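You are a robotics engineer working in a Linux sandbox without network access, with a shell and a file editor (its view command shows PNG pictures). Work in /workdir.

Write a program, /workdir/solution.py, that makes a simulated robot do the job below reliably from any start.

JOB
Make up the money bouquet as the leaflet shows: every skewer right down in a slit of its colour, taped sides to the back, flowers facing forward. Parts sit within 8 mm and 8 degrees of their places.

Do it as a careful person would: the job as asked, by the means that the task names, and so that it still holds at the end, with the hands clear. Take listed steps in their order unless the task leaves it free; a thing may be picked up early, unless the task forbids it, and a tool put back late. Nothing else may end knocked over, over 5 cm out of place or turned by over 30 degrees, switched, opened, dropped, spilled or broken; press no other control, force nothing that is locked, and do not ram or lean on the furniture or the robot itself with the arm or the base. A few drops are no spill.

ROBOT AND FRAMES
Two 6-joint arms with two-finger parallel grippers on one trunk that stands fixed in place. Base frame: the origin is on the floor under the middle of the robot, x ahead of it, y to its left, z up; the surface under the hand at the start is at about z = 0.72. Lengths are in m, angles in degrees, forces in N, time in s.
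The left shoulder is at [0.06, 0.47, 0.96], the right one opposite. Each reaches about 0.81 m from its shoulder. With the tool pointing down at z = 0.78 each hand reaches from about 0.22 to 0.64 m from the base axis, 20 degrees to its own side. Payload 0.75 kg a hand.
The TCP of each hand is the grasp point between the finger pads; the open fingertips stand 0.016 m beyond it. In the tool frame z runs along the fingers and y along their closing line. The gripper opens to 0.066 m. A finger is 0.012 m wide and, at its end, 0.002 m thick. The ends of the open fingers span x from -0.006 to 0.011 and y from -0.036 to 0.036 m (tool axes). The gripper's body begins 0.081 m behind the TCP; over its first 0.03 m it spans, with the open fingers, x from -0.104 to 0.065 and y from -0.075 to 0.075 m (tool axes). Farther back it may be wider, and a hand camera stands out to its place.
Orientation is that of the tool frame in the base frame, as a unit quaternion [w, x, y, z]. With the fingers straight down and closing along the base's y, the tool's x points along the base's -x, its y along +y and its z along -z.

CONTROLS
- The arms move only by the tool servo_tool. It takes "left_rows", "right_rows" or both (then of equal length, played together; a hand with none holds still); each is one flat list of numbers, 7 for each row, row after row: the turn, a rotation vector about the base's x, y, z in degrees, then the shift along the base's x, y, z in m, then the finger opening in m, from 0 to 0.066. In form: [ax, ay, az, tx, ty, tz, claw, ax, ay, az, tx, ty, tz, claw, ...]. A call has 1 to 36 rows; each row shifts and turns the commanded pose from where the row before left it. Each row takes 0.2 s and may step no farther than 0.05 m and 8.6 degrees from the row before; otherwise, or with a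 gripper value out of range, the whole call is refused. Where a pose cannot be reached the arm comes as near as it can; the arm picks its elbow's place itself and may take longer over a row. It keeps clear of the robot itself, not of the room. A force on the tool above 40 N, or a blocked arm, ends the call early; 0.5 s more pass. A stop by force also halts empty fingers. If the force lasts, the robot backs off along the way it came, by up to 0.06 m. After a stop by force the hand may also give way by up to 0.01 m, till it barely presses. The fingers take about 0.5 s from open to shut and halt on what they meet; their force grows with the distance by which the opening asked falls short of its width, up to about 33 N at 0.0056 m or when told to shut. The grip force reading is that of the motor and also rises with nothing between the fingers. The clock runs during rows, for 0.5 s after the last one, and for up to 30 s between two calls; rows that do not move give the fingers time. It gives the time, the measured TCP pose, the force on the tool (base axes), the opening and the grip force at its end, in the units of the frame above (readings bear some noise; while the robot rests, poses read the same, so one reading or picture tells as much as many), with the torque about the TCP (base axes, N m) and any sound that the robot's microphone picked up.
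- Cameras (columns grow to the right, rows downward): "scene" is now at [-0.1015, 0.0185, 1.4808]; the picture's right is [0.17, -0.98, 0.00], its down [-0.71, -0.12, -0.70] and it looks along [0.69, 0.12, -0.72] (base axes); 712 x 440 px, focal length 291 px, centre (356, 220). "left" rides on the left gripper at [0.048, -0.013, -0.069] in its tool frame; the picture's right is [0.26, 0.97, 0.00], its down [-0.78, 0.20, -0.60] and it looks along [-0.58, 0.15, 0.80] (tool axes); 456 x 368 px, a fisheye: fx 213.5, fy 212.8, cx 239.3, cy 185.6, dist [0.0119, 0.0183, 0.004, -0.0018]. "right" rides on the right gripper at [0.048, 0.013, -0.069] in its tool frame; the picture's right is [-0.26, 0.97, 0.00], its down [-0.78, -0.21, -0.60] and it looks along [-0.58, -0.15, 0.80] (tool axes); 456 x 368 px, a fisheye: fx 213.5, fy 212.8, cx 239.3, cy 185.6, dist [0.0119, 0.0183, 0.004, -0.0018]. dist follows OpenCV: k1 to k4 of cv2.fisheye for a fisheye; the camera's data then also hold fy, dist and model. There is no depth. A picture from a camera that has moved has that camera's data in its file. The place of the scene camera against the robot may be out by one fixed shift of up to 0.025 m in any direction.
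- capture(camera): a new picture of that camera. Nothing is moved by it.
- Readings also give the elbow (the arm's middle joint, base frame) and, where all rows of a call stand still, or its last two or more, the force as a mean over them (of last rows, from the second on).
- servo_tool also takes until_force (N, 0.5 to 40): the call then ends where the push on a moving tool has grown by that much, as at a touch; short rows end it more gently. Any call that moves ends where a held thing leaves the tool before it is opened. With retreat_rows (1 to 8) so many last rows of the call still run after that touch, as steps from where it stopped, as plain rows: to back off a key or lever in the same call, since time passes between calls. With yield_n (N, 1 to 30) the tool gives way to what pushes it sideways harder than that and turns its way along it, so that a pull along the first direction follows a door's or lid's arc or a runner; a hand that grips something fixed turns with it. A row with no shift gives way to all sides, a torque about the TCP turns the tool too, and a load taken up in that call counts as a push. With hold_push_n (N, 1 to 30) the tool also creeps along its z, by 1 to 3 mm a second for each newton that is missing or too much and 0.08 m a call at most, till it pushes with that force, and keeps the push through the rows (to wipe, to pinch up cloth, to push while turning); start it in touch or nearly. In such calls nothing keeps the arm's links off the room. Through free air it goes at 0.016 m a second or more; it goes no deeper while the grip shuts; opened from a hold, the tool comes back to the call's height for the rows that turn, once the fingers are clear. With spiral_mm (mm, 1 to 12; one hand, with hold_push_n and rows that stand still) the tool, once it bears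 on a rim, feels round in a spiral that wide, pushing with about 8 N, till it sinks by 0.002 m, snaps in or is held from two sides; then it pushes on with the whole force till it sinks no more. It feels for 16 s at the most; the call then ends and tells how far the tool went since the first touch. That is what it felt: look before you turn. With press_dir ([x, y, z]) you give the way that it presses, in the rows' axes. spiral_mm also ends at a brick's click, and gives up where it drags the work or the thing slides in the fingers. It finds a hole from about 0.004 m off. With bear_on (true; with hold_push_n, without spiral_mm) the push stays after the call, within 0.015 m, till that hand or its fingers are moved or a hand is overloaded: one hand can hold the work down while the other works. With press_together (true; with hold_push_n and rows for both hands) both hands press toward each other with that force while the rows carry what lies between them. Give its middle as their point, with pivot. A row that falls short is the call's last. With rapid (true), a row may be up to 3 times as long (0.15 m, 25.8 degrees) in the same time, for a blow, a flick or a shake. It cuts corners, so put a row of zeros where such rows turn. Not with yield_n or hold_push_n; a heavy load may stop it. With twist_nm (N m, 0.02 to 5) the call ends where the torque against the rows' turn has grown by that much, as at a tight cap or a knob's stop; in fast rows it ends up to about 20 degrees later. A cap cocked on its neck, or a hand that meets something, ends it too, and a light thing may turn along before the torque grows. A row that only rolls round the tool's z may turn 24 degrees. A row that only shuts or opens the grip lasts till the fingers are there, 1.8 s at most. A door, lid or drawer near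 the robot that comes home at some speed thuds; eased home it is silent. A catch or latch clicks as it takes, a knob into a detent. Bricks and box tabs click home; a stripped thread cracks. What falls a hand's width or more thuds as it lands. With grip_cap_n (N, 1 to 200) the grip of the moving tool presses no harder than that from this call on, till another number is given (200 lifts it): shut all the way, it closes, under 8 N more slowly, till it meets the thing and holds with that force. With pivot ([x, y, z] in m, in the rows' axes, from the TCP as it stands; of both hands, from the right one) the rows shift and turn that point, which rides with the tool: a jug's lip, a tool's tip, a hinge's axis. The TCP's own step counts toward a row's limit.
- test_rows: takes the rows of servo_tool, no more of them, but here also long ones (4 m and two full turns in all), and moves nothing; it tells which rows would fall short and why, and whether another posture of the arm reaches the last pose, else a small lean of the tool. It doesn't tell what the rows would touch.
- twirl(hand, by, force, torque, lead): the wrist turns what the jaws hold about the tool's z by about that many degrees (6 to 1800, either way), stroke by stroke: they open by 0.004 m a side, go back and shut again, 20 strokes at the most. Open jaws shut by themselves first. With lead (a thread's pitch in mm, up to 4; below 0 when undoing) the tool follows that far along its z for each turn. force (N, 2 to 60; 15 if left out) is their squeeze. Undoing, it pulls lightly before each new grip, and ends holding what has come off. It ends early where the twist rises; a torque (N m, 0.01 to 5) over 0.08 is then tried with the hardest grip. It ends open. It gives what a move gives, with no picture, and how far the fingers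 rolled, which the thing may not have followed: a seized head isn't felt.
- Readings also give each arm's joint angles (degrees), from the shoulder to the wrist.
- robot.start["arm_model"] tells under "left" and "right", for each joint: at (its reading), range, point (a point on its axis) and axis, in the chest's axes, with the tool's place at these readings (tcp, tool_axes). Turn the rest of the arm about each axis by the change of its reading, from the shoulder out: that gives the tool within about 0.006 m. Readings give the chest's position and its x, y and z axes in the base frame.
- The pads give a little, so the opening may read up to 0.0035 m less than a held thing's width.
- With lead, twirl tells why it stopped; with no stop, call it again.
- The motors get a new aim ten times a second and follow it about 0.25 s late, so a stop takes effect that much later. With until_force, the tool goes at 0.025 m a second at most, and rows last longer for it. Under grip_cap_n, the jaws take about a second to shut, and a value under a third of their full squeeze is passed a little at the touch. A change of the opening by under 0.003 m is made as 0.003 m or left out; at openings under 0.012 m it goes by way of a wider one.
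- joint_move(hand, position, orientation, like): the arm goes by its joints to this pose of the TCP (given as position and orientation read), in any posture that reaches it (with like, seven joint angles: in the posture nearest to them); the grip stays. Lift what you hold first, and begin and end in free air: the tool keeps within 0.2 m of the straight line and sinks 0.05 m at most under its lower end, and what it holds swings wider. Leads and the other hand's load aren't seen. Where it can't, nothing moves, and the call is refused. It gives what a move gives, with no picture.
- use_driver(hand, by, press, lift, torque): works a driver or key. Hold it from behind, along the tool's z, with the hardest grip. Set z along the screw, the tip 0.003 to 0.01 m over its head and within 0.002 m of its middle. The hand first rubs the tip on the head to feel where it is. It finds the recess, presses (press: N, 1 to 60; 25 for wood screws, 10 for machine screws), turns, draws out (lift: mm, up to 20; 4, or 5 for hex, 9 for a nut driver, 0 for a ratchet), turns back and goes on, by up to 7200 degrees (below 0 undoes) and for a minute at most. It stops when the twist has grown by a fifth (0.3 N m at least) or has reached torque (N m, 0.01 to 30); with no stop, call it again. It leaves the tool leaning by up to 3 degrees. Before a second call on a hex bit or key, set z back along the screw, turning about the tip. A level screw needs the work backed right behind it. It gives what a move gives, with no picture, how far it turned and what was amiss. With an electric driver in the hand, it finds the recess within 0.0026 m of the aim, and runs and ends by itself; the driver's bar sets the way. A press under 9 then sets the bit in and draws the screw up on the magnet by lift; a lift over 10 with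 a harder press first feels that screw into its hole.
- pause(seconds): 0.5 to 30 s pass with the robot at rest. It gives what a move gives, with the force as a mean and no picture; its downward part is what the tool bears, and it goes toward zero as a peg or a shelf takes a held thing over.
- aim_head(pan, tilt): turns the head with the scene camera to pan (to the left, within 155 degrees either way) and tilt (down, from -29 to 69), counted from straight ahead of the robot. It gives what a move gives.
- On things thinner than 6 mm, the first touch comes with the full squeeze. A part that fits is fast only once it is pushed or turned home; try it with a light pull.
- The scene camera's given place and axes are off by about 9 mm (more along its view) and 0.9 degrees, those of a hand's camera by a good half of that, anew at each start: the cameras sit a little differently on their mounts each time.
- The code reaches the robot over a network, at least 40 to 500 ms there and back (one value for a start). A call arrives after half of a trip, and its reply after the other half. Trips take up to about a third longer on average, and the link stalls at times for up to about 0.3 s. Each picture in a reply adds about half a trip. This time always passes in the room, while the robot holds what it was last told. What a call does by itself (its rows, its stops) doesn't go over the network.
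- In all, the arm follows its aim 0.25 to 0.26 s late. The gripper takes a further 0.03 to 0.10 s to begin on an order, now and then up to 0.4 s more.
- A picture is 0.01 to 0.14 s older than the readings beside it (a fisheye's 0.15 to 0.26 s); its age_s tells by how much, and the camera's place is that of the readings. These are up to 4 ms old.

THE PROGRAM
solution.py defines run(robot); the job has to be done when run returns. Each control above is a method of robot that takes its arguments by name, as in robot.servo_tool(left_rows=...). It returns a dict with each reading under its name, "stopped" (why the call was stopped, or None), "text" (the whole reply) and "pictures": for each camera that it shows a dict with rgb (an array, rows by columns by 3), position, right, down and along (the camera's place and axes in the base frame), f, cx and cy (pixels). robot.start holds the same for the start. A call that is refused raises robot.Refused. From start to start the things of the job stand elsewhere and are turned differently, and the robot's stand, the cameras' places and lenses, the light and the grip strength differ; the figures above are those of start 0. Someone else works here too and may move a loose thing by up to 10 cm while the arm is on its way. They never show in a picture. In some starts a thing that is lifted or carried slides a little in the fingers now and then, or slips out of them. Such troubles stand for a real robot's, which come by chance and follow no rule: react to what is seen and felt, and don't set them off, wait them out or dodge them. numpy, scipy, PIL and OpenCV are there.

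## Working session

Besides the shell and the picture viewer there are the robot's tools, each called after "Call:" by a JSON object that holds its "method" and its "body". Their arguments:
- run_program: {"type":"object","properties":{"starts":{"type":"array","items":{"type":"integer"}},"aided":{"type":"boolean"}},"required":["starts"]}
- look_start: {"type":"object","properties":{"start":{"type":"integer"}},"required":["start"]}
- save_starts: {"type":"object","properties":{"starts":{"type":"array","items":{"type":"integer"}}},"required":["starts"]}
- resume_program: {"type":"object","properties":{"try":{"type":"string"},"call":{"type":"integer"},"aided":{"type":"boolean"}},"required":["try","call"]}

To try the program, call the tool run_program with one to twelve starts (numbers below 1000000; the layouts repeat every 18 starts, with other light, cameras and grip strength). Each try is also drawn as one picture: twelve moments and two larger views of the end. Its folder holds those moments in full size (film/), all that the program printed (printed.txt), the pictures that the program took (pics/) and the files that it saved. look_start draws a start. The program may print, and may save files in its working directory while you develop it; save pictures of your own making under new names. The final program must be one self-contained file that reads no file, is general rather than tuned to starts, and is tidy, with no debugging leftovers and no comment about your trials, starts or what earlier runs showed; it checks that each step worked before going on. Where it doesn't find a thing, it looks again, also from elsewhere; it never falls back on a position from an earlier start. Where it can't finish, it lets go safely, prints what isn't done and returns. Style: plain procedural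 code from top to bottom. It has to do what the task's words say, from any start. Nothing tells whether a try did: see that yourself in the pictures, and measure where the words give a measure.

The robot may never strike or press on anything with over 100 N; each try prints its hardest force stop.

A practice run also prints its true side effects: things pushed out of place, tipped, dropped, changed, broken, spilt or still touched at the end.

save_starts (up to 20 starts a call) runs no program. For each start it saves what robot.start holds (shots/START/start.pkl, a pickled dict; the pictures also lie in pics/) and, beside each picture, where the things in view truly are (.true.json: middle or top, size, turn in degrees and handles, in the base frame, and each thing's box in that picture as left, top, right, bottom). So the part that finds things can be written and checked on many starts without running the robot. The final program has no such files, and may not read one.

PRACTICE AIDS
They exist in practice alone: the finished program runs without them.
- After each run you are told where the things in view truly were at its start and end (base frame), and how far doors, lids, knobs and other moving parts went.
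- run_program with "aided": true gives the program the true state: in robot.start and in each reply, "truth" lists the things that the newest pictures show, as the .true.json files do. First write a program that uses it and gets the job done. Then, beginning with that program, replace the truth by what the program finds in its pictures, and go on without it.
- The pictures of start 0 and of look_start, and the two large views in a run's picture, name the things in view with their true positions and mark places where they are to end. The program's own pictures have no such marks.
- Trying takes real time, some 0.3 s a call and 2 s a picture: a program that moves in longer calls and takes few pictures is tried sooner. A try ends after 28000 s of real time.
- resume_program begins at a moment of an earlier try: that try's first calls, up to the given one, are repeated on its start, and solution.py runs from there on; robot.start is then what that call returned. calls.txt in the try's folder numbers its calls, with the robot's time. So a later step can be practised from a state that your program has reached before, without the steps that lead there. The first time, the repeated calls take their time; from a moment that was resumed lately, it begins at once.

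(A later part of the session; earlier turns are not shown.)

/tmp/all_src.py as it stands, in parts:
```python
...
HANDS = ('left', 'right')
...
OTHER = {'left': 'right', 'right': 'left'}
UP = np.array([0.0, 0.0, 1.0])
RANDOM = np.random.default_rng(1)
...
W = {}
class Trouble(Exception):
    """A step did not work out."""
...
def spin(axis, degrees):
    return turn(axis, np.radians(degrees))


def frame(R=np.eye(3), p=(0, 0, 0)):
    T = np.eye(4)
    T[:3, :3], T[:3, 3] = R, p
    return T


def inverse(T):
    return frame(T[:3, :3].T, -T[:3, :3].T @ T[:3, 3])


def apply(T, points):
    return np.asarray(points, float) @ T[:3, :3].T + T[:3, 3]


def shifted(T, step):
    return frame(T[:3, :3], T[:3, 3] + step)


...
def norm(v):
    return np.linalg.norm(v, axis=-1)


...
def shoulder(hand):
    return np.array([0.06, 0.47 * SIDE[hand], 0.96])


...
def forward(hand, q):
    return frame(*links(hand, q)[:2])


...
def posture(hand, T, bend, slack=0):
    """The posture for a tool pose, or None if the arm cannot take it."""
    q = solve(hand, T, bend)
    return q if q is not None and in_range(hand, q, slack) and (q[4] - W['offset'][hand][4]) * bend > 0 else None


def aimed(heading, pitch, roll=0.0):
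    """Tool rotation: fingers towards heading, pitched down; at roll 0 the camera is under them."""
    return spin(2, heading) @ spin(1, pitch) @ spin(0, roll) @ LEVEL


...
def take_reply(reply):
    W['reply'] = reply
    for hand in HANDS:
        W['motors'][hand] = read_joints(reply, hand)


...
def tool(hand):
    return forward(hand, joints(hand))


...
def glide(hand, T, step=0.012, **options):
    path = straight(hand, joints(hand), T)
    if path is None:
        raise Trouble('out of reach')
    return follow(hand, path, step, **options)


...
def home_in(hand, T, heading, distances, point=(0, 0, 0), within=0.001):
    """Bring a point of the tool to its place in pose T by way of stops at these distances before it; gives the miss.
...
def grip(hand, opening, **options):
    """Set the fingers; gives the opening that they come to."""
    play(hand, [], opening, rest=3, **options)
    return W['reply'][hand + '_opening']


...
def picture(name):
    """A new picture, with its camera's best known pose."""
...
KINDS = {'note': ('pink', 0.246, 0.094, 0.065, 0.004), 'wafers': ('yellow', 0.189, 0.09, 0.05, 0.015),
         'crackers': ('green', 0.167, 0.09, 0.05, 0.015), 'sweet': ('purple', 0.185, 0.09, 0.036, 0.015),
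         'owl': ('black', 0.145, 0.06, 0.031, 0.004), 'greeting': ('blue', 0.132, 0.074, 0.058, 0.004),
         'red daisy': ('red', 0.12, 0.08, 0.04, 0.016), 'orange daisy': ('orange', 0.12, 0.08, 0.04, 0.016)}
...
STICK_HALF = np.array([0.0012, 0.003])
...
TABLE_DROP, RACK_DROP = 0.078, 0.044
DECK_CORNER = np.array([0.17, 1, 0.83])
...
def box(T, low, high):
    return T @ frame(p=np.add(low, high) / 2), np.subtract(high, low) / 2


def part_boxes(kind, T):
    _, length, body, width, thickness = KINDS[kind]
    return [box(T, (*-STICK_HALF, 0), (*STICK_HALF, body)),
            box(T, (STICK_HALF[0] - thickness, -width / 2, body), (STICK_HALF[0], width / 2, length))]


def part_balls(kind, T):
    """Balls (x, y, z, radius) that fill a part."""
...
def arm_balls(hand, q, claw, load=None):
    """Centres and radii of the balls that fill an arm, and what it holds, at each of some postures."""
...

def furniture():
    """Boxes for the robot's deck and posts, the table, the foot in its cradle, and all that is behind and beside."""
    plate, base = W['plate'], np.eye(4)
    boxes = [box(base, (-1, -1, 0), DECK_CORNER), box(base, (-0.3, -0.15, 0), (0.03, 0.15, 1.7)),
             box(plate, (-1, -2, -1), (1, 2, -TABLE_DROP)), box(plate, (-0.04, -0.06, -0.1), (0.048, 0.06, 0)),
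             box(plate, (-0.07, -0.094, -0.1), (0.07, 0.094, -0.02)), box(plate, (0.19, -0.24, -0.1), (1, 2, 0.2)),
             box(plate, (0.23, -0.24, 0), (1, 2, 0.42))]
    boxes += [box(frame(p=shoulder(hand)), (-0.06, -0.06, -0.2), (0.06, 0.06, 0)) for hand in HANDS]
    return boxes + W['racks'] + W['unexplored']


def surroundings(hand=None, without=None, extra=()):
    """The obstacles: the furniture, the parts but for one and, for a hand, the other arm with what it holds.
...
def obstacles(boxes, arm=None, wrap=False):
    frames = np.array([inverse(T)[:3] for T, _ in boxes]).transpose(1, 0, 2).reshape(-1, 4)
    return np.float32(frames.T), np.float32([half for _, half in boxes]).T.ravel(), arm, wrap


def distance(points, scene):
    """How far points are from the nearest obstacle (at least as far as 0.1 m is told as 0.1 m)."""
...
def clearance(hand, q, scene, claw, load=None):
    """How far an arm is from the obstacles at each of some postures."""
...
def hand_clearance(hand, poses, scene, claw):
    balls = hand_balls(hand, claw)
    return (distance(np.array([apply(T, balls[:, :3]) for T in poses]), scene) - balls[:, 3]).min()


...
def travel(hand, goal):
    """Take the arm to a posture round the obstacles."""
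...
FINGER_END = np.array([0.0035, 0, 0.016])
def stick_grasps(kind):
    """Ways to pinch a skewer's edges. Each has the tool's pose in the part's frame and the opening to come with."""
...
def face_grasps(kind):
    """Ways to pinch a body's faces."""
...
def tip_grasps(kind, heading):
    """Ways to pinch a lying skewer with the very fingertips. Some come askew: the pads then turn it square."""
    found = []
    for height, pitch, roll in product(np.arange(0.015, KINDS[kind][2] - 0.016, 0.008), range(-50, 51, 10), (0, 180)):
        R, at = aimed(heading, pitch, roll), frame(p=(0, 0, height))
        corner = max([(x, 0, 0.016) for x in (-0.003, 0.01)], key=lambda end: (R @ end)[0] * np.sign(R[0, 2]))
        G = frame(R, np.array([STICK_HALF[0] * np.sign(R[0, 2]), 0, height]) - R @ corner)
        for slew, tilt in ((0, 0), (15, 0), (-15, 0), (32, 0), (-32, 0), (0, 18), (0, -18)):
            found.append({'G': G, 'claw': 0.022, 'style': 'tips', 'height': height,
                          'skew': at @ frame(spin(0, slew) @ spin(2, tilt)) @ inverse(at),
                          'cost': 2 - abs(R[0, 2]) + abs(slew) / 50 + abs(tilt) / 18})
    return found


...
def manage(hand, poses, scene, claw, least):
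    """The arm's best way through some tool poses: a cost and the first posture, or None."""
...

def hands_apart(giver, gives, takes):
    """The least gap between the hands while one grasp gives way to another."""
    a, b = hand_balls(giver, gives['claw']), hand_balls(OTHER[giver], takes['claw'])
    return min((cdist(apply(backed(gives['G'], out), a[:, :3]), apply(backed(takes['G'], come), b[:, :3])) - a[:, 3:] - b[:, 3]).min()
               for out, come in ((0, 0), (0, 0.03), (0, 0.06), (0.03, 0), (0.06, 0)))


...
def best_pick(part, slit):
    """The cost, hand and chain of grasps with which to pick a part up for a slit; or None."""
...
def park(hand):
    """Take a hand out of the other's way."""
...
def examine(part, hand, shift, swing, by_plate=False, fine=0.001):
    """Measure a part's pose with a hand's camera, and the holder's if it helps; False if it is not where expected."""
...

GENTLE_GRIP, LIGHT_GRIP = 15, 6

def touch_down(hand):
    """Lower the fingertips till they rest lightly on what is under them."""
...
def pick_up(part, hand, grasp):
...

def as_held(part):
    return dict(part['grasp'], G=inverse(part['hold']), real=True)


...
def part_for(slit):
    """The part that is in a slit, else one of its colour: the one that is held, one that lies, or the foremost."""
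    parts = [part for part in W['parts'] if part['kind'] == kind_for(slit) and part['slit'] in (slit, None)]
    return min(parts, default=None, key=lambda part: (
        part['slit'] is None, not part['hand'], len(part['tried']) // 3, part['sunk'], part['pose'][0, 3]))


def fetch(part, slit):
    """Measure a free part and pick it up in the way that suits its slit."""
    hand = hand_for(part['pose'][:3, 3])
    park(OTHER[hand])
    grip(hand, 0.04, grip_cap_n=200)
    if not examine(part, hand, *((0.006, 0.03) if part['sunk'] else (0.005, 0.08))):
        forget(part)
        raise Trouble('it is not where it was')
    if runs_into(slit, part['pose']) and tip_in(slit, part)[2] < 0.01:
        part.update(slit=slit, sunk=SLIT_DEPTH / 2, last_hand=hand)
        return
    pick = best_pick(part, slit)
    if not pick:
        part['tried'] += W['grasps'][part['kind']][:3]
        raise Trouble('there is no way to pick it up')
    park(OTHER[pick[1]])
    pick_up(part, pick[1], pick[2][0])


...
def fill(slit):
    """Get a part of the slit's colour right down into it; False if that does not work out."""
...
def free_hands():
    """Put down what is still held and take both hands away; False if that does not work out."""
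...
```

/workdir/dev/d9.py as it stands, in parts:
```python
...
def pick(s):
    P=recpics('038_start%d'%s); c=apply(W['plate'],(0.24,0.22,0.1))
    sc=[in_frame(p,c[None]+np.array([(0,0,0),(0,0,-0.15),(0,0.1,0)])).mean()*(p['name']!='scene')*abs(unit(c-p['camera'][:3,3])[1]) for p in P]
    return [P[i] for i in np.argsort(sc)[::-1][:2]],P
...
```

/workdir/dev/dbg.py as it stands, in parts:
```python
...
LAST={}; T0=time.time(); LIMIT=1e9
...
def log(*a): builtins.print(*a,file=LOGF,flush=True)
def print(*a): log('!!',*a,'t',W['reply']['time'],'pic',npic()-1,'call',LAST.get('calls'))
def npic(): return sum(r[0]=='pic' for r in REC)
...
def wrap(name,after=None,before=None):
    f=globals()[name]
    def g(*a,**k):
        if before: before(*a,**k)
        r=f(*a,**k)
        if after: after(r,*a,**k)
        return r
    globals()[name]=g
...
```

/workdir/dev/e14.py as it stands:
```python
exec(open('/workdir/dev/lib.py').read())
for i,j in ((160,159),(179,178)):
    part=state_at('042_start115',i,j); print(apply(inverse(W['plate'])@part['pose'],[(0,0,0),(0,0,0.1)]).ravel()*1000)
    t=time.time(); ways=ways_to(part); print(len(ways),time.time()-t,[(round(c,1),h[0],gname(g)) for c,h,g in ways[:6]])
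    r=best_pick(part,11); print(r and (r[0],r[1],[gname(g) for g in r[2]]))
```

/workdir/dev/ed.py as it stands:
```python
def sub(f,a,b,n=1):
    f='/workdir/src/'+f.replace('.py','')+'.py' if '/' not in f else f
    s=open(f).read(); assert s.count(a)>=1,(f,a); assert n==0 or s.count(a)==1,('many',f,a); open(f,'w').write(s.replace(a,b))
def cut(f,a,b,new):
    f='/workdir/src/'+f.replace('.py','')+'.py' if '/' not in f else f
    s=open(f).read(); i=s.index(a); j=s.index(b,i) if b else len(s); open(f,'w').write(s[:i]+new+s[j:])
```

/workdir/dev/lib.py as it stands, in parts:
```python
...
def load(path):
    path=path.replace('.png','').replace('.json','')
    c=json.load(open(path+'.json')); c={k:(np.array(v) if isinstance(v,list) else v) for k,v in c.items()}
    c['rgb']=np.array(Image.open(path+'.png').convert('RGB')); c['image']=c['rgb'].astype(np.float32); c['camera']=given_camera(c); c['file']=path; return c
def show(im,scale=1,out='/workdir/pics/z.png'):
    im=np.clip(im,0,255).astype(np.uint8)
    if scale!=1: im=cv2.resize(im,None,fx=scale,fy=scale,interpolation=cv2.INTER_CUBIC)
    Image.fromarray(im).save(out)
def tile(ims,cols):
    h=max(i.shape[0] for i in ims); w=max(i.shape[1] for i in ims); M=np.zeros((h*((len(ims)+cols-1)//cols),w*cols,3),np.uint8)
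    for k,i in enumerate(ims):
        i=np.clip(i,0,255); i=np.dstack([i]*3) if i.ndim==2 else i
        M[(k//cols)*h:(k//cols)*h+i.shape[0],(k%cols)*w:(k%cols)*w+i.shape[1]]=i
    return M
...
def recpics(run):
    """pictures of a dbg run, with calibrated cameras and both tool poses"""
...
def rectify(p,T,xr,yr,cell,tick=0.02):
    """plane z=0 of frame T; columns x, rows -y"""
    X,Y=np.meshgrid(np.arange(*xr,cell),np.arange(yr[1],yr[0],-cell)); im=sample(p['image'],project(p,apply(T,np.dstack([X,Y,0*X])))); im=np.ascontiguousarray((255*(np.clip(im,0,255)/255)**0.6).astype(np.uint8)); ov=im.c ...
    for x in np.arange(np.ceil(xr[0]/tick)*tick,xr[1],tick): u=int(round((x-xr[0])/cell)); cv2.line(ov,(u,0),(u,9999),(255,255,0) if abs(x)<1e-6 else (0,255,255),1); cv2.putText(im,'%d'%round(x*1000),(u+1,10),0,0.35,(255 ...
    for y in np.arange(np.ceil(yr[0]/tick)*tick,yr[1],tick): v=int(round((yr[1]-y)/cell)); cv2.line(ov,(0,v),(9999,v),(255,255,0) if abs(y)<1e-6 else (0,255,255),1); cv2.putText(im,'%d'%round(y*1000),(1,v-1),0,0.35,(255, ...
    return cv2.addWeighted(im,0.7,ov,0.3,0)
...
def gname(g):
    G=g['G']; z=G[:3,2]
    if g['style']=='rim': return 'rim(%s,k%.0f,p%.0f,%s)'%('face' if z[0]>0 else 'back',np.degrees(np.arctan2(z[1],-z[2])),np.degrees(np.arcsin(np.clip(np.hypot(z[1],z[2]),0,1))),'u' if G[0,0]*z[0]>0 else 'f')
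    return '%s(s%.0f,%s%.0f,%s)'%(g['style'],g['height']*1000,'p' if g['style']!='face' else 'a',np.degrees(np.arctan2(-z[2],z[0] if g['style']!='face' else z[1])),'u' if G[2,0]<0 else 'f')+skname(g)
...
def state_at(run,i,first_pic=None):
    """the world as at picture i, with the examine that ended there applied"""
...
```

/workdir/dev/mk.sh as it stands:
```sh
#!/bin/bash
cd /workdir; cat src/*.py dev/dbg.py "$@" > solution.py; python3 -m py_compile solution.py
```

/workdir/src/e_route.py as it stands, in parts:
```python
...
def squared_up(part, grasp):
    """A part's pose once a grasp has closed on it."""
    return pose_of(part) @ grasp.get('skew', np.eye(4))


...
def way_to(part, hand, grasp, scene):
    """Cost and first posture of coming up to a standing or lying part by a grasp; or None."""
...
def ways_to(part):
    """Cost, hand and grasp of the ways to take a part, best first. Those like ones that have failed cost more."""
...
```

View /workdir/pics/z.png

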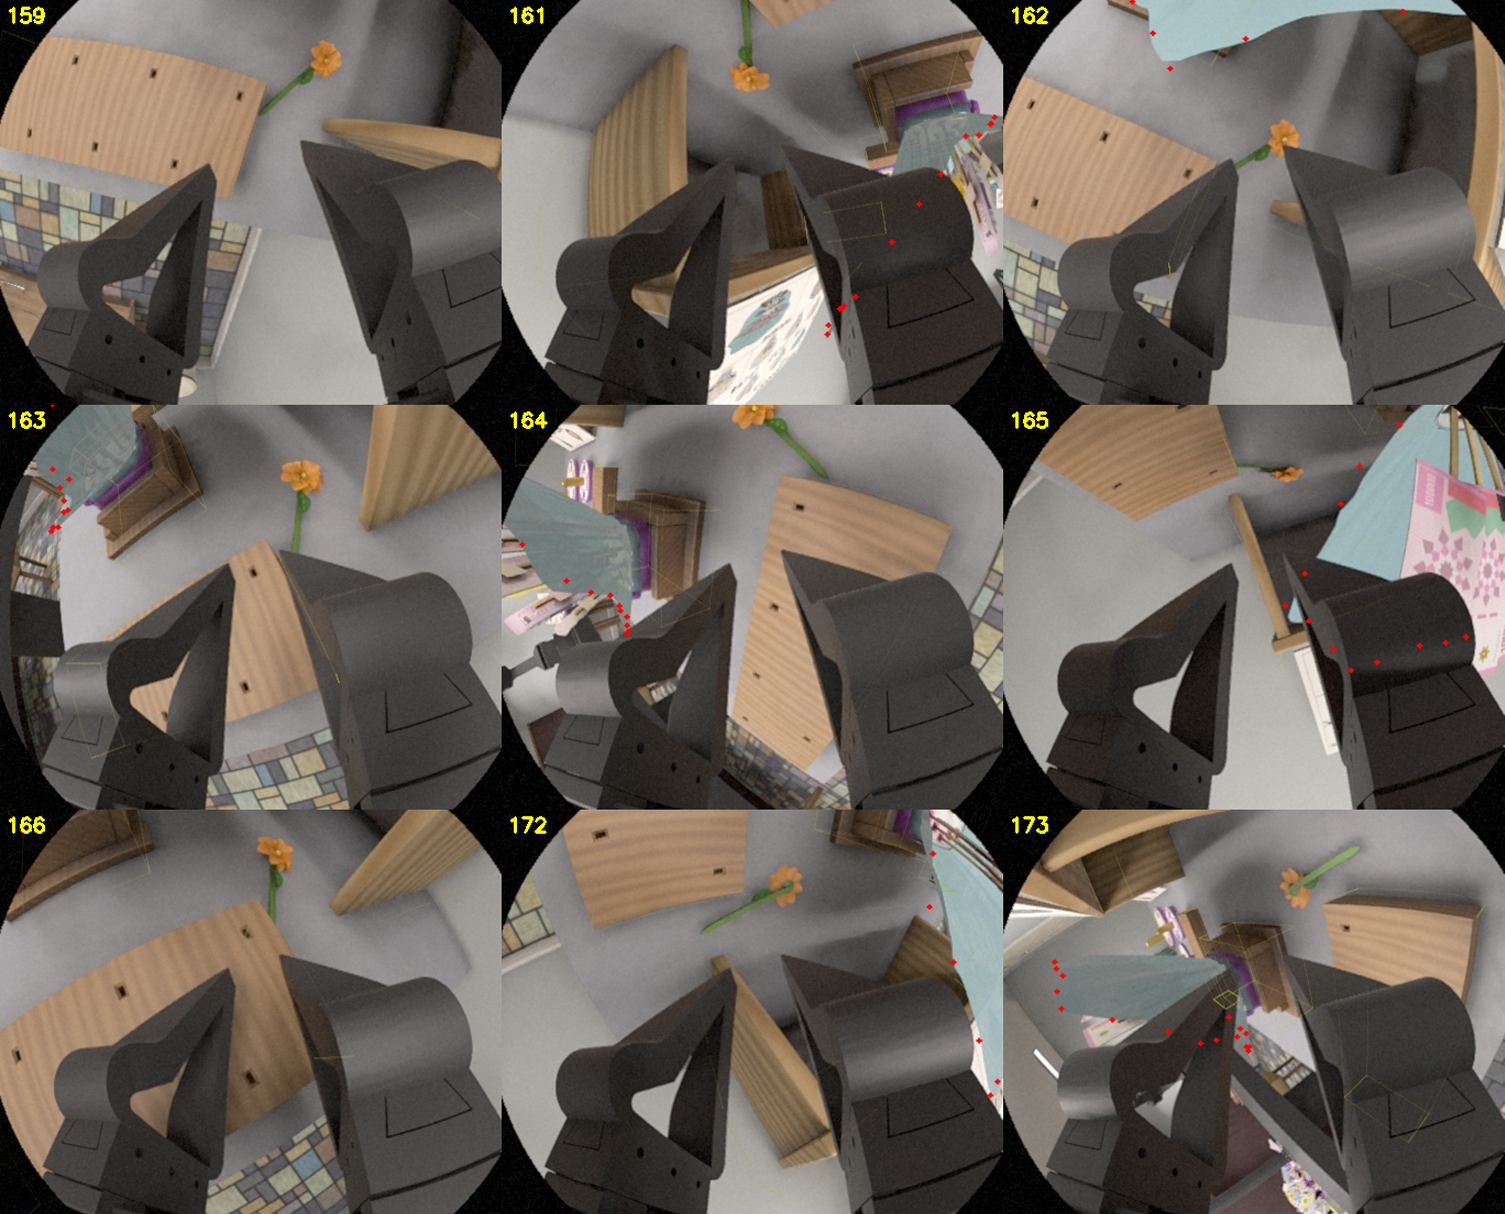

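```bash
cd /workdir && cat > dev/e15.py <<'E'
exec(open('/workdir/dev/lib.py').read())
P=recpics('042_start115'); T=W['plate']@frame(p=(0,0,-0.078))
ims=[rectify(P[i],T,(0.08,0.38),(-0.32,-0.1),0.0007) for i in (159,163,161)]
T2=W['plate']@frame(spin(0,90),(0,-0.232,0))
ims+=[rectify(P[i],T2,(0.08,0.38),(-0.09,0.22),0.0007) for i in (172,165,161)]
show(tile(ims,3),1.1)
E
OPENBLAS_NUM_THREADS=1 python3 dev/e15.py
```

```text
(no output)
```

View /workdir/pics/z.png

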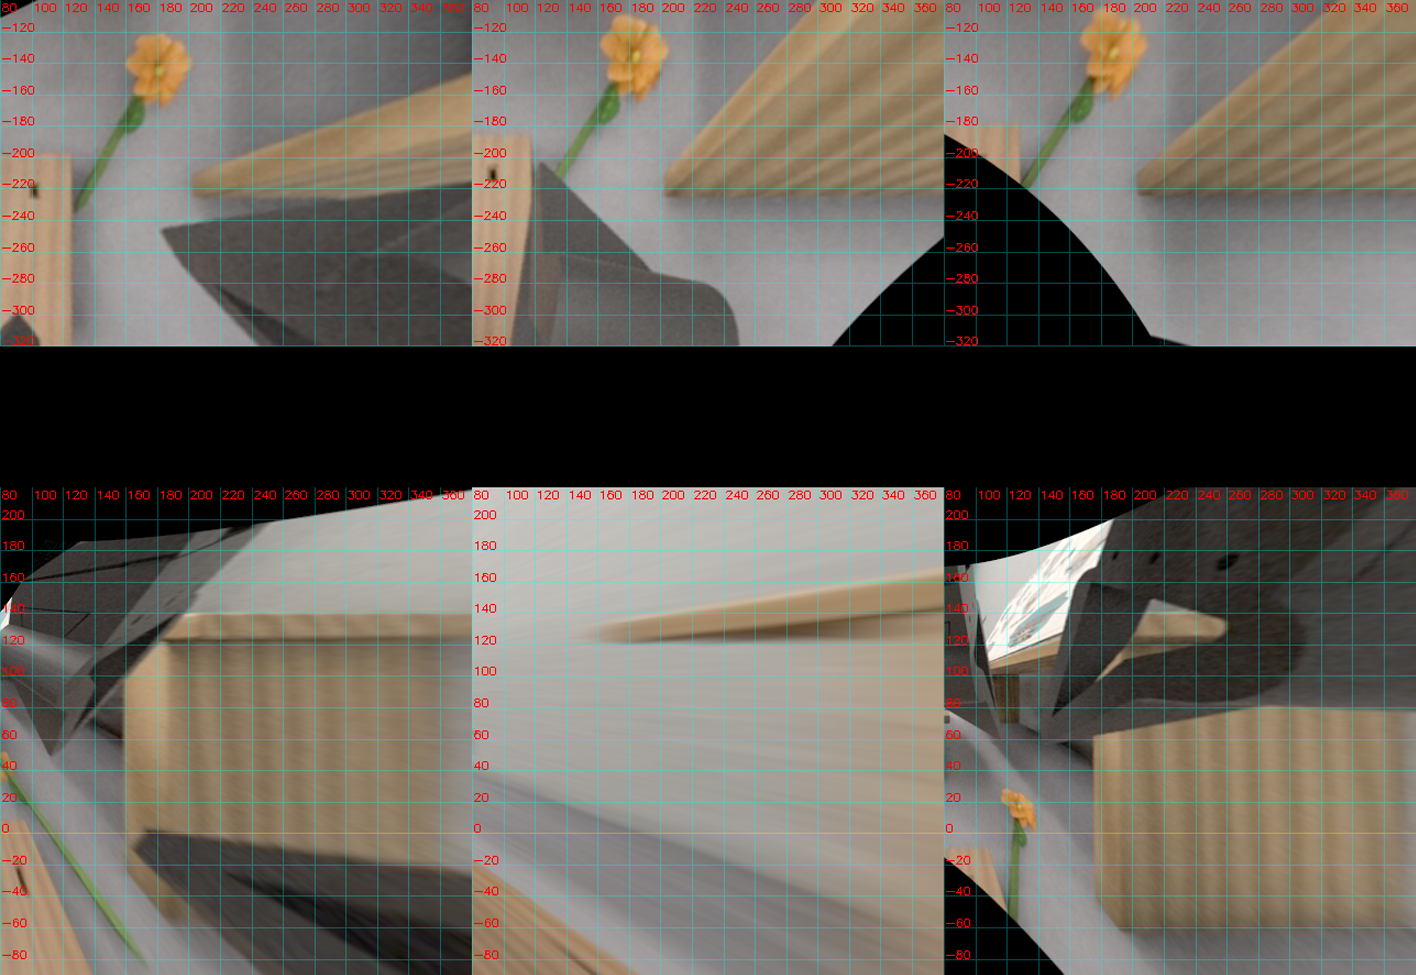

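```bash
cd /workdir && python3 - <<'E'
exec(open('dev/ed.py').read())
cut('d_room','def furniture():','    boxes += [box(frame(p=shoulder','''def furniture():
    """Boxes for the robot's deck and posts, the table, the foot in its cradle, and the leaflet on its bench."""
    plate, base = W['plate'], np.eye(4)
    boxes = [box(base, (-1, -1, 0), DECK_CORNER), box(base, (-0.3, -0.15, 0), (0.03, 0.15, 1.7)),
             box(plate, (-1, -2, -1), (1, 2, -TABLE_DROP)), box(plate, (-0.04, -0.06, -0.1), (0.048, 0.06, 0)),
             box(plate, (-0.07, -0.094, -0.1), (0.07, 0.094, -0.02)), box(plate, (0.19, -0.24, 0.1), (1, 2, 0.2)),
             box(plate, (0.197, -0.23, -0.1), (1, -0.204, 0.2)), box(plate, (0.19, 0.2, -0.1), (1, 2, 0.2)),
             box(plate, (0.23, -0.24, 0.1), (1, 2, 0.42))]
''')
E
OPENBLAS_NUM_THREADS=1 python3 dev/e14.py; grep -n "furniture()" src/*.py | cut -c1-140
cat > dev/e16.py <<'E'
exec(open('/workdir/dev/lib.py').read())
for i,j in ((160,159),(179,178)):
    part=state_at('042_start115',i,j); scene=surroundings(without=part); heading=180*(part['pose'][2,0]>0); out=[]
    down=aimed(heading,0)[:,2]; middle=np.array([-0.0068,0,0.1])
    for around,pitch,roll in product(range(0,360,5),range(20,62,3),(0,180)):
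        R=spin(0,around)@aimed(heading,pitch,roll); slant=R[:,2]*(0,1,1)
        G=frame(R,middle+0.01*slant+(0.008-0.0025-0.0065*norm(slant))*down)@frame(p=-FINGER_END)
        T=shifted(part['pose']@G,UP*0.007)
        for bend in (1,-1):
            q=[posture('right',shifted(T,UP*u),bend) for u in (0,0.03)]
            if q[0] is not None and q[1] is not None:
                c,r=arm_balls('right',q,0.06); d=distance(c,scene)-r; d[:,10:22]=1
                out.append((round(d.min()*1000),int(d.min(0).argmin()),int(d.min(1).argmin()),around,pitch,roll,bend,round(hand_clearance('left',[G],obstacles(part_boxes(part['kind'],np.eye(4))[:1]),0.04)*1000)))
    print(len(out),sorted(out)[::-1][:14])
E
OPENBLAS_NUM_THREADS=1 python3 dev/e16.py
```

```text
[ 127.47 -233.51  -74.98  175.87 -146.    -74.98]
3 1.1739163398742676 [(np.float64(2.3), 'r', 'tips(s55,p-40,u)<15,0>'), (np.float64(2.4), 'r', 'tips(s63,p-40,u)<15,0>'), (np.float64(2.9), 'r', 'tips(s47,p-30,f)<15,0>')]
(np.float64(7.965553339133353), 'right', ['tips(s63,p-40,u)<15,0>', 'edge(s18,p-160,u)', 'face(s100,a75,u)'])
[ 160.08 -235.99  -62.75  126.37 -141.84  -62.47]
0 1.1807506084442139 []
None
src/d_room.py:113:def furniture():
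src/d_room.py:130:    boxes = sum(W['shadows'].values(), furniture()) + list(extra)
69 [(-6, 64, 0, 205, 59, 180, 1, 13), (-6, 64, 0, 205, 59, 180, -1, 13), (-8, 68, 1, 205, 56, 180, 1, 14), (-8, 68, 1, 205, 56, 180, -1, 14), (-13, 64, 0, 200, 53, 180, 1, 13), (-13, 64, 0, 200, 53, 180, -1, 13), (-14, 64, 0, 200, 59, 180, 1, 6), (-14, 64, 0, 200, 59, 180, -1, 6), (-14, 64, 0, 200, 56, 180, 1, 10), (-14, 64, 0, 200, 56, 180, -1, 10), (-15, 68, 1, 205, 53, 180, 1, 15), (-15, 68, 1, 205, 53, 180, -1, 15), (-20, 71, 0, 205, 50, 0, 1, 13), (-20, 71, 0, 205, 50, 0, -1, 13)]
547 [(-5, 58, 1, 135, 38, 0, 1, 0), (-5, 58, 1, 135, 38, 0, -1, 0), (-9, 72, 0, 135, 41, 0, 1, -1), (-9, 72, 0, 135, 41, 0, -1, -1), (-9, 72, 0, 130, 41, 0, 1, -2), (-9, 72, 0, 130, 41, 0, -1, -2), (-10, 68, 1, 130, 38, 0, 1, -1), (-10, 68, 1, 130, 38, 0, -1, -1), (-12, 68, 1, 130, 35, 0, 1, 0), (-12, 68, 1, 130, 35, 0, -1, 0), (-12, 68, 1, 125, 41, 0, 1, -3), (-12, 68, 1, 125, 41, 0, -1, -3), (-14, 72, 1, 135, 41, 180, 1, 2), (-14, 72, 1, 135, 41, 180, -1, 2)]
```

```bash
cd /workdir && python3 - <<'E'
exec(open('dev/ed.py').read())
sub('e_route',"range(-50, 51, 10), (0, 180)):\n        R, at","range(-30, 31, 10), (0, 180)):\n        R, at")
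sub('e_route','''def hands_apart(''','''def openness(spots, scene):
    """How freely a hand could come down on some spots of the table."""
    room = distance(spots[:, None] + np.outer((0.12, 0.17, 0.22, 0.27), UP), scene).mean(1)
    far = np.min([norm((spots - shoulder(hand))[:, :2]) for hand in HANDS], 0)
    return room - np.maximum(far - 0.5, 0) / 2


def ways_to_drag(part):
    """Cost, hand, first posture and step of the ways to drag a lying part with the fingertips on its body."""
    _, length, body, _, thickness = KINDS[part['kind']]
    scene, starts, ways = surroundings(without=part), [], []
    for hand in HANDS * 2500:
        spot = apply(part['pose'], (STICK_HALF[0] - thickness / 2, 0, RANDOM.uniform(body + 0.012, length - 0.012)))
        T = frame(aimed(*RANDOM.uniform((-100, 25, -180), (100, 90, 180))), spot + UP * (thickness / 2 + 0.008)) @ frame(p=-FINGER_END)
        way = len(starts) < 40 and manage(hand, [shifted(T, UP * 0.015), T], scene, 0.004, 0.003)
        if way:
            starts.append((way[0], hand, way[1], T))
    balls = part_balls(part['kind'], shifted(part['pose'], UP * 0.015))
    stem, middle = balls[:, 3] <= 0.003, apply(part['pose'], (0, 0, (body + length) / 2))
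    for (cost, hand, q, T), heading in product(sorted(starts, key=first)[:8], range(0, 360, 15)):
        steps = np.outer(np.arange(0, 0.2, 0.01), W['plate'][:3, :3] @ spin(2, heading)[:, 0])
        path = [posture(hand, shifted(T, step), np.sign(q[4])) for step in steps]
        room = distance(balls[:, :3] + steps[:, None], scene) - balls[:, 3]
        x, y, _ = apply(inverse(W['plate']), middle + steps).T
        free = [p is not None for p in path] & (room[:, ~stem].min(1) >= min(room[0, ~stem].min(), 0.002)) & (x > -0.17) & (abs(y) < 0.31)
        free &= clearance(hand, [q if p is None else p for p in path], scene, 0.004) > 0.003
        costs = cost / 50 - openness(middle + steps, scene) + 0.006 * np.maximum.accumulate((room[:, stem] < 0).sum(1))
        ways += [(costs[k], hand, q, steps[k]) for k in range(3, len(steps)) if free[1:k + 1].all()]
    return ways


def hands_apart(''')
sub('i_handle','''def as_held(part):''','''def drag_out(part):
    """Drag a lying part to where there is more room to take it."""
    ways = ways_to_drag(part)
    if not ways:
        raise Trouble('there is no way to get at it')
    _, hand, q, step = min(ways, key=first)
    park(OTHER[hand])
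    grip(hand, 0.004, grip_cap_n=200)
    travel(hand, q)
    glide(hand, shifted(forward(hand, q), UP * -0.015), 0.005)
    touch_down(hand)
    begin = tool(hand)
    for T in (begin, shifted(begin, step)):
        glide(hand, T, 0.005, learn=0, force=-DRAG_FORCE * UP)
    part.update(pose=shifted(part['pose'], step), tried=[])
    glide(hand, shifted(tool(hand), UP * 0.02), 0.005, learn=0)


def as_held(part):''')
sub('i_handle',"GENTLE_GRIP, LIGHT_GRIP = 15, 6","GENTLE_GRIP, LIGHT_GRIP, DRAG_FORCE = 15, 6, 3")
sub('j_job','''    if not pick:
        part['tried'] += W['grasps'][part['kind']][:3]
        raise Trouble('there is no way to pick it up')
    park(OTHER[pick[1]])
    pick_up(part, pick[1], pick[2][0])
''','''    if pick:
        park(OTHER[pick[1]])
        pick_up(part, pick[1], pick[2][0])
        return
    part['tried'] += W['grasps'][part['kind']][:3]
    if part['sunk']:
        raise Trouble('there is no way to pick it up')
    drag_out(part)
''')
open('dev/dbg.py','a').write('''wrap('ways_to_drag',lambda r,part: log(' DRAG',len(r),r and (lambda w:(w[1],np.degrees(np.arcsin(-forward(w[1],w[2])[2,2])).round(),w[3]*1000))(min(r,key=first)),'from',apply(inverse(W['plate'])@part['pose'],(0,0,0.1))*1000,'call',LAST['calls']))
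def restore(robot,run,n):
    R=[r for r in pickle.load(open('/workdir/runs/%s/rec.pkl'%run,'rb'))[0] if r[0]=='check' and r[1]==n][0]
    W.update(R[2],robot=robot); LAST['foot']=R[3]; LAST['calls']=n; take_reply(robot.start); W.pop('routes',None)
    W['grasps'] = {kind: stick_grasps(kind) + face_grasps(kind) for kind in KINDS}
''')
E
cat > dev/e14.py <<'E'
exec(open('/workdir/dev/lib.py').read())
for i,j,T in ((160,159,None),(179,178,None),(179,178,(0.001,-0.138,62,90)),(179,178,(0.001,-0.138,62+180,-90)),(179,178,(0.189,-0.178,-18,-90))):
    part=state_at('042_start115',i,j)
    if T: part['pose']=W['plate']@frame(spin(2,T[2]+90)@spin(1,-T[3]),(T[0],T[1],-0.069))@frame(p=(0.0068,0,-0.06))
    for _ in range(4):
        print((apply(inverse(W['plate'])@part['pose'],[(0,0,0),(0,0,0.1)]).ravel()*1000).round())
        r=best_pick(part,11); print('   ',r and (round(r[0],1),r[1],[gname(g) for g in r[2]]))
        if r: break
        t=time.time(); ways=ways_to_drag(part)
        if not ways: print('no drag'); break
        w=min(ways,key=first); print('    drag',len(ways),round(time.time()-t,1),w[1],forward(w[1],w[2])[:3,2],w[3]*1000); part['pose']=shifted(part['pose'],w[3])
    print()
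E
OPENBLAS_NUM_THREADS=1 python3 dev/e14.py
```

```text
[ 127. -234.  -75.  176. -146.  -75.]
    (np.float64(8.7), 'right', ['tips(s47,p-30,f)<15,0>', 'edge(s18,p-120,f)', 'face(s100,a75,u)'])

[ 160. -236.  -63.  126. -142.  -62.]
    None
    drag 10 2.0 right [ 0.25  0.63 -0.74] [ 14.83 -26.08   0.  ]
[ 175. -262.  -63.  141. -168.  -62.]
    None
    drag 97 2.2 right [ 0.36  0.46 -0.81] [  35.36 -135.46    0.  ]
[ 211. -397.  -63.  178. -303.  -62.]
    None
    drag 147 0.9 right [ 0.47  0.19 -0.86] [-30.     0.19   0.  ]
[ 181. -397.  -63.  148. -303.  -62.]
    (np.float64(7.9), 'right', ['tips(s63,p170,f)<0,-18>', 'edge(s18,p-60,u)', 'face(s100,a75,u)'])

[ -52. -110.  -62.   36. -157.  -62.]
    None
    drag 280 5.1 right [ 0.14  0.58 -0.8 ] [-140.      0.91    0.  ]
[-192. -110.  -62. -104. -157.  -62.]
    (np.float64(5.7), 'right', ['edge(s68,p160,u)', 'edge(s18,p-60,u)', 'face(s100,a75,u)'])

[ -52. -110.  -76.   36. -157.  -76.]
    None
    drag 290 5.4 right [ 0.01  0.64 -0.77] [-160.      1.04    0.  ]
[-212. -110.  -76. -124. -157.  -76.]
    (np.float64(6.6), 'right', ['rim(face,k-165,p5,f)', 'edge(s18,p-160,u)', 'face(s100,a75,u)'])

[ 170. -235.  -76.  201. -140.  -76.]
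    None
no drag
```

```bash
cd /workdir && cat > dev/y7.py <<'E'
LIMIT=1500
def experiment(robot):
    restore(robot,'042_start115',1164)
    part=part_for(11); park('left'); examine(part,'right',0.005,0.08)
    W['verbose']=1; drag_out(part); W['verbose']=0; picture('right')
    fill(11); free_hands()
E
bash dev/mk.sh dev/y7.py
```

```text
(no output)
```

Call:
{"method": "resume_program", "body": {"try": "042_start115", "call": 1164, "aided": true}}

```text
start 115: the program ran to its end; ended at 2372 s after 0 calls; force stops 0; side effects: none; picture: runs/043_start115/film.png
truly, at the start (base frame, m): banknote on a skewer middle [0.392, 0.205, 0.849], turned -90.0 degrees; banknote on a skewer middle [0.452, 0.25, 0.849], turned -90.0 degrees; banknote on a skewer middle [0.512, 0.205, 0.849], turned -90.0 degrees; banknote on a skewer middle [0.572, 0.25, 0.849], turned -90.0 degrees; banknote on a skewer middle [0.632, 0.205, 0.849], turned -90.0 degrees; yellow wafers on a skewer middle [0.628, -0.255, 0.82], turned -90.0 degrees; green crackers on a skewer middle [0.588, -0.33, 0.809], turned -90.0 degrees; purple sweet on a skewer middle [0.548, -0.255, 0.818], turned -90.0 degrees; blue greeting on a skewer middle [0.514, -0.33, 0.792], turned -90.0 degrees; black owl on a skewer middle [0.474, -0.255, 0.798], turned -90.0 degrees; red silk daisy middle [0.443, 0.011, 0.728], turned -178.0 degrees; orange silk daisy middle [0.695, -0.213, 0.728], turned -29.0 degrees; wrapped foot with marked slits middle [0.585, -0.03, 0.868], turned -90.0 degrees; pink thank-you topper middle [0.476, 0.406, 0.78], turned -90.0 degrees; purple sweet carton middle [0.37, 0.41, 0.755], turned -90.0 degrees
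truly, at the end (base frame, m): banknote on a skewer middle [0.592, -0.031, 0.885], turned -90.0 degrees; banknote on a skewer middle [0.584, 0.016, 0.881], turned -87.0 degrees; banknote on a skewer middle [0.584, -0.076, 0.881], turned -93.0 degrees; banknote on a skewer middle [0.575, 0.058, 0.872], turned -83.0 degrees; banknote on a skewer middle [0.575, -0.119, 0.872], turned -97.0 degrees; yellow wafers on a skewer middle [0.532, -0.032, 0.859], turned -90.0 degrees; green crackers on a skewer middle [0.531, 0.026, 0.843], turned -90.0 degrees; purple sweet on a skewer middle [0.531, -0.089, 0.852], turned -90.0 degrees; blue greeting on a skewer middle [0.503, -0.014, 0.828], turned -92.0 degrees; black owl on a skewer middle [0.502, -0.057, 0.833], turned -85.0 degrees; red silk daisy middle [0.503, 0.025, 0.816], turned -101.0 degrees; orange silk daisy middle [0.695, -0.213, 0.728], turned -29.0 degrees; wrapped foot with marked slits middle [0.586, -0.03, 0.868], turned -90.0 degrees; pink thank-you topper middle [0.476, 0.406, 0.78], turned -90.0 degrees; bouquet leaflet middle [0.834, -0.035, 1.069], turned -91.0 degrees
```

```bash
cd /workdir; cat runs/043_start115/log.txt | cut -c1-200
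```

```text
time limit
CHECK 1164 end t 2371.9 real 2162 cpu 3 pic 0
```

```bash
cd /workdir && sed -i 's/LIMIT=1500/LIMIT=20000/' dev/y7.py && bash dev/mk.sh dev/y7.py
```

```text
(no output)
```

Call:
{"method": "resume_program", "body": {"try": "042_start115", "call": 1164, "aided": true}}

```text
start 115: the program ran to its end; ended at 2958 s after 333 calls; force stops 1, the hardest at 40 N; side effects: none; picture: runs/044_start115/film.png
truly, at the start (base frame, m): banknote on a skewer middle [0.392, 0.205, 0.849], turned -90.0 degrees; banknote on a skewer middle [0.452, 0.25, 0.849], turned -90.0 degrees; banknote on a skewer middle [0.512, 0.205, 0.849], turned -90.0 degrees; banknote on a skewer middle [0.572, 0.25, 0.849], turned -90.0 degrees; banknote on a skewer middle [0.632, 0.205, 0.849], turned -90.0 degrees; yellow wafers on a skewer middle [0.628, -0.255, 0.82], turned -90.0 degrees; green crackers on a skewer middle [0.588, -0.33, 0.809], turned -90.0 degrees; purple sweet on a skewer middle [0.548, -0.255, 0.818], turned -90.0 degrees; blue greeting on a skewer middle [0.514, -0.33, 0.792], turned -90.0 degrees; black owl on a skewer middle [0.474, -0.255, 0.798], turned -90.0 degrees; red silk daisy middle [0.443, 0.011, 0.728], turned -178.0 degrees; orange silk daisy middle [0.695, -0.213, 0.728], turned -29.0 degrees; wrapped foot with marked slits middle [0.585, -0.03, 0.868], turned -90.0 degrees; pink thank-you topper middle [0.476, 0.406, 0.78], turned -90.0 degrees; purple sweet carton middle [0.37, 0.41, 0.755], turned -90.0 degrees
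truly, at the end (base frame, m): banknote on a skewer middle [0.592, -0.029, 0.885], turned -90.0 degrees; banknote on a skewer middle [0.584, 0.016, 0.881], turned -87.0 degrees; banknote on a skewer middle [0.583, -0.076, 0.881], turned -94.0 degrees; banknote on a skewer middle [0.574, 0.058, 0.872], turned -83.0 degrees; banknote on a skewer middle [0.573, -0.119, 0.872], turned -98.0 degrees; yellow wafers on a skewer middle [0.531, -0.031, 0.859], turned -91.0 degrees; green crackers on a skewer middle [0.532, 0.027, 0.843], turned -90.0 degrees; purple sweet on a skewer middle [0.53, -0.088, 0.852], turned -91.0 degrees; blue greeting on a skewer middle [0.503, -0.013, 0.828], turned -92.0 degrees; black owl on a skewer middle [0.501, -0.057, 0.833], turned -86.0 degrees; red silk daisy middle [0.503, 0.025, 0.816], turned -102.0 degrees; orange silk daisy middle [0.698, -0.205, 0.728], turned -45.0 degrees; purple sweet carton middle [0.37, 0.48, 0.755], turned -90.0 degrees; pink thank-you topper middle [0.476, 0.406, 0.78], turned -90.0 degrees; purple sweet carton middle [0.37, 0.41, 0.755], turned -90.0 degrees; purple sweet carton middle [0.37, 0.55, 0.755], turned -90.0 degrees
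```

```bash
cd /workdir; cat runs/044_start115/log.txt | cut -c1-200
```

```text
  examine r True pic 0-3 rot [-0.2  0. ] tip [-0.6 -0.4 -4.8] sd 1.1 0.5 3333 true-est [ 4.2 -0.3 -0.4] tilt 90/90 yaw -29
 DRAG 22 ('right', np.float64(44.0), array([-38.6,  10.6,   0. ])) from [ 175.2 -146.7  -75.4] call 1178
  mv r t 2411.5 to [ 701.  -197.   772.7] err [-1.4  1.2 -0.4] [-0.   0.3 -0.1] F [-4.4, -1.6, 2.1] w 0.0037 
  mv r t 2413.1 to [ 701.  -197.   757.7] err [ 1.  -1.1 -0.4] [ 0.   0.4 -0.2] F [-4.2, -1.2, 2.1] w 0.0037 
  mv r t 2416.3 to [ 704.5 -198.   757.1] err [ 1.  -1.4  0.1] [ 1.1  0.3 -0.8] F [0.3, -0.6, 12.8] w 0.0037 
  mv r t 2420.3 to [ 666.  -187.4  757.1] err [  4.5 -13.8  -0.3] [-0.1  0.  -1.4] F [7.5, 0.2, 5.0] w 0.0037 
  mv r t 2422.2 to [ 670.4 -201.3  776.7] err [-1.7  1.  -0.5] [-0.2 -0.1  0.2] F [4.9, 2.2, -3.9] w 0.0037 
CHECK 1188 slit 11 t 2422.2 real 42 cpu 4 pic 5
  examine r True pic 5-5 rot [ 0.9 -0.1] tip [-5.3 -3.4 -0.1] sd 6.1 5.0 2 true-est [40.1 -6.6 -5.7] tilt 90/90 yaw -29
 PICK orange daisy None
 DRAG 34 ('right', np.float64(43.0), array([-30. ,   0.2,   0. ])) from [ 139.8 -140.8  -70. ] call 1194
  examine r False pic 6-5  true-est [70.1 -6.8 -5.7] tilt 90/90 yaw -29
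!! orange slit: it is not where it was t 2482.8 pic 5 call 1210
  loose orange daisy 0 pic 5
  loose orange daisy 3 0.14 [ 175.1 -145.1  -76. ] pic 8
  loose orange daisy 3 0.14 [ 167.  -161.1  -64. ] 0.03 [ 150.8 -193.   -28. ] pic 11
  settle ('UP', 'roll 0 body 0.32', 'true-est [-0.8 -7.9 -1.6] tilt 90/90 yaw -29')
  add orange daisy [ 129.9 -227.1  -74.3]
  examine r True pic 12-14 rot [-0.9 -0. ] tip [ 0.  -0.4 -9.2] sd 0.7 0.6 332 true-est [ 4.2 -0.2 -1.6] tilt 90/90 yaw -29
 PICK orange daisy None
 DRAG 13 ('right', np.float64(47.0), array([-15.9, -57.9,   0. ])) from [ 175.1 -146.7  -74.1] call 1242
  examine r False pic 15-17 15x 16x 17x  true-est [ 9.1 53.7 -1.6] tilt 90/90 yaw -28
!! orange slit: it is not where it was t 2596.8 pic 17 call 1267
  loose orange daisy 0 pic 17
  jm r True 1.1s [-3.2  1.1 -3.6  2.7 -8.1 26. ] err [ 0.2 -0.7  0.6  7.2  0.8 -7.2] None
  loose orange daisy 3 0.16 [ 167.  -153.1  -76. ] 0.04 [ 126.9 -176.8  -40. ] pic 20
  loose orange daisy 3 0.15 [ 159. -161.  -64.] 0.02 [ 142.8 -192.9  -28. ] pic 23
  settle ('UP', 'roll 0 body 0.35', 'true-est [-3.8 -7.2 -0.4] tilt 90/90 yaw -28')
  add orange daisy [ 122.2 -232.   -75.4]
  examine r True pic 24-28 rot [ 0.3 -0. ] tip [-0.   0.3  0. ] sd 0.9 5.0 22222 true-est [ 2.1  3.1 -0.4] tilt 90/90 yaw -28
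 PICK orange daisy ('right', 7.9, 'tips(s63,p-30,f<15,0>) > edge(s18,p-160,u) > face(s100,a75,u)')
  grip r 0.0 23.3
!! orange slit: the fingers closed on nothing t 2700.7 pic 28 call 1330
  examine r True pic 29-33 rot [-3.8 -0. ] tip [-0.3  0.5  4.2] sd 1.0 0.7 32222 true-est [ 2.   1.4 -0.7] tilt 90/90 yaw -25
 PICK orange daisy ('right', 8.3, 'tips(s55,p-30,u<15,0>) > edge(s18,p-160,u) > face(s100,a75,u)')
  step_aside r call 1345
  grip r 0.0 25.5
!! orange slit: the fingers closed on nothing t 2760.0 pic 33 call 1363
  examine r True pic 34-37 rot [-9.6 -0. ] tip [ 0.6 -7.   0.6] sd 1.2 4.9 2222 true-est [ 1.7  3.3 -0.1] tilt 90/90 yaw -15
 PICK orange daisy ('right', 9.1, 'tips(s47,p-30,u<32,0>) > edge(s18,p-160,u) > face(s100,a75,u)')
  jm r True 1.1s [ 1.   1.3 -1.8 15.  11.8 -3.5] err [-0.2 -0.8  0.3 -4.3 -0.6  4. ] None
  grip r 0.0 23.9
!! orange slit: the fingers closed on nothing t 2819.5 pic 37 call 1398
  examine r True pic 38-41 rot [ 6.1 -0. ] tip [-0.1 -3.9  2.4] sd 1.0 0.7 2223 true-est [ 1.3  1.3 -0.2] tilt 90/90 yaw -22
 PICK orange daisy ('right', 9.1, 'tips(s47,p-30,f<32,0>) > edge(s18,p-120,f) > face(s100,a75,u)')
  grip r 0.0 25.6
!! orange slit: the fingers closed on nothing t 2865.9 pic 41 call 1429
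  examine r True pic 42-46 rot [ 9. -0.] tip [-0.3 13.1  3.5] sd 0.8 0.6 32222 true-est [ 1.6  1.3 -0.6] tilt 90/90 yaw -32
 PICK orange daisy ('right', 9.0, 'tips(s55,p-30,f<15,0>) > edge(s18,p-160,u) > face(s100,a75,u)')
  grip r 0.0 24.5
!! orange slit: the fingers closed on nothing t 2908.6 pic 46 call 1461
  examine r True pic 47-51 47x rot [-3.5 -0. ] tip [ 0.1  1.4 -0.1] sd 1.1 5.0 2222 true-est [ 3.   2.7 -0.5] tilt 90/90 yaw -28
 PICK orange daisy ('right', 9.6, 'tips(s55,p-30,f<15,0>) > edge(s18,p-160,u) > face(s100,a75,u)')
STOPPED 2944.3 servo_tool stopped in row 1 (right hand): the force on the tool passed its limit at 40 N (the readings are from after the stop); the commanded pose is now the measured one [] call 1492
  grip r 0.0 25.7
!! orange slit: the fingers closed on nothing t 2949.8 pic 51 call 1496
SLIT 11 FAILED
CHECK 1497 end t 2957.5 real 507 cpu 74 pic 52
```

```bash
cd /workdir && sed -i 's/range(-30, 31, 10), (0, 180)):/range(-50, 51, 10), (0, 180)):/' src/e_route.py && cat > dev/y7.py <<'E'
LIMIT=20000
def st(tag,hand='right'):
    T=inverse(W['plate'])@tool(hand); r=W['reply']
    log('   ',tag,'low %.1f'%(apply(T,[(-0.003,0,0.016),(0.01,0,0.016)])[:,2].min()*1000),'roll %.1f'%np.degrees(np.arcsin(T[2,1])),'F',r[hand+'_force'],'w',r[hand+'_opening'],r[hand+'_gripper_force'],'pic',npic())
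def experiment(robot):
    restore(robot,'042_start115',1164); hand='right'
    part=part_for(11); park('left')
    for want,to in (('p-30',0.0035),('p-40',0.0035),('p-30',0.0035),('p-40',0.0035),('p-30',0.0),('p-40',0.0)):
        grip(hand,0.04); examine(part,hand,0.005,0.08); part['tried']=[]
        ways=[w for w in ways_to(part) if want in gname(w[2])]
        if not ways: log('no',want); continue
        grasp=ways[0][2]; log(gname(grasp),to); grip(hand,0.022)
        travel(hand,way_to(part,hand,grasp,surroundings(without=part))[1])
        T=squared_up(part,grasp)@grasp['G']
        glide(hand,shifted(T,0.028*UP)); home_in(hand,shifted(T,0.005*UP),-UP,(0.022,0.014,0.006)); st('above')
        touch_down(hand); st('down'); picture(hand)
        grip(hand,to); st('shut'); picture(hand)
        if W['reply'][hand+'_opening']>0.0043:
            A=tool(hand); glide(hand,shifted(A,UP*0.015),0.006,learn=0); take_reply(robot.pause(seconds=20)); st('lifted'); glide(hand,shifted(A,UP*0.002),0.006,learn=0)
        grip(hand,0.022); glide(hand,shifted(tool(hand),UP*0.03),0.006,learn=0)
E
bash dev/mk.sh dev/y7.py
```

```text
(no output)
```

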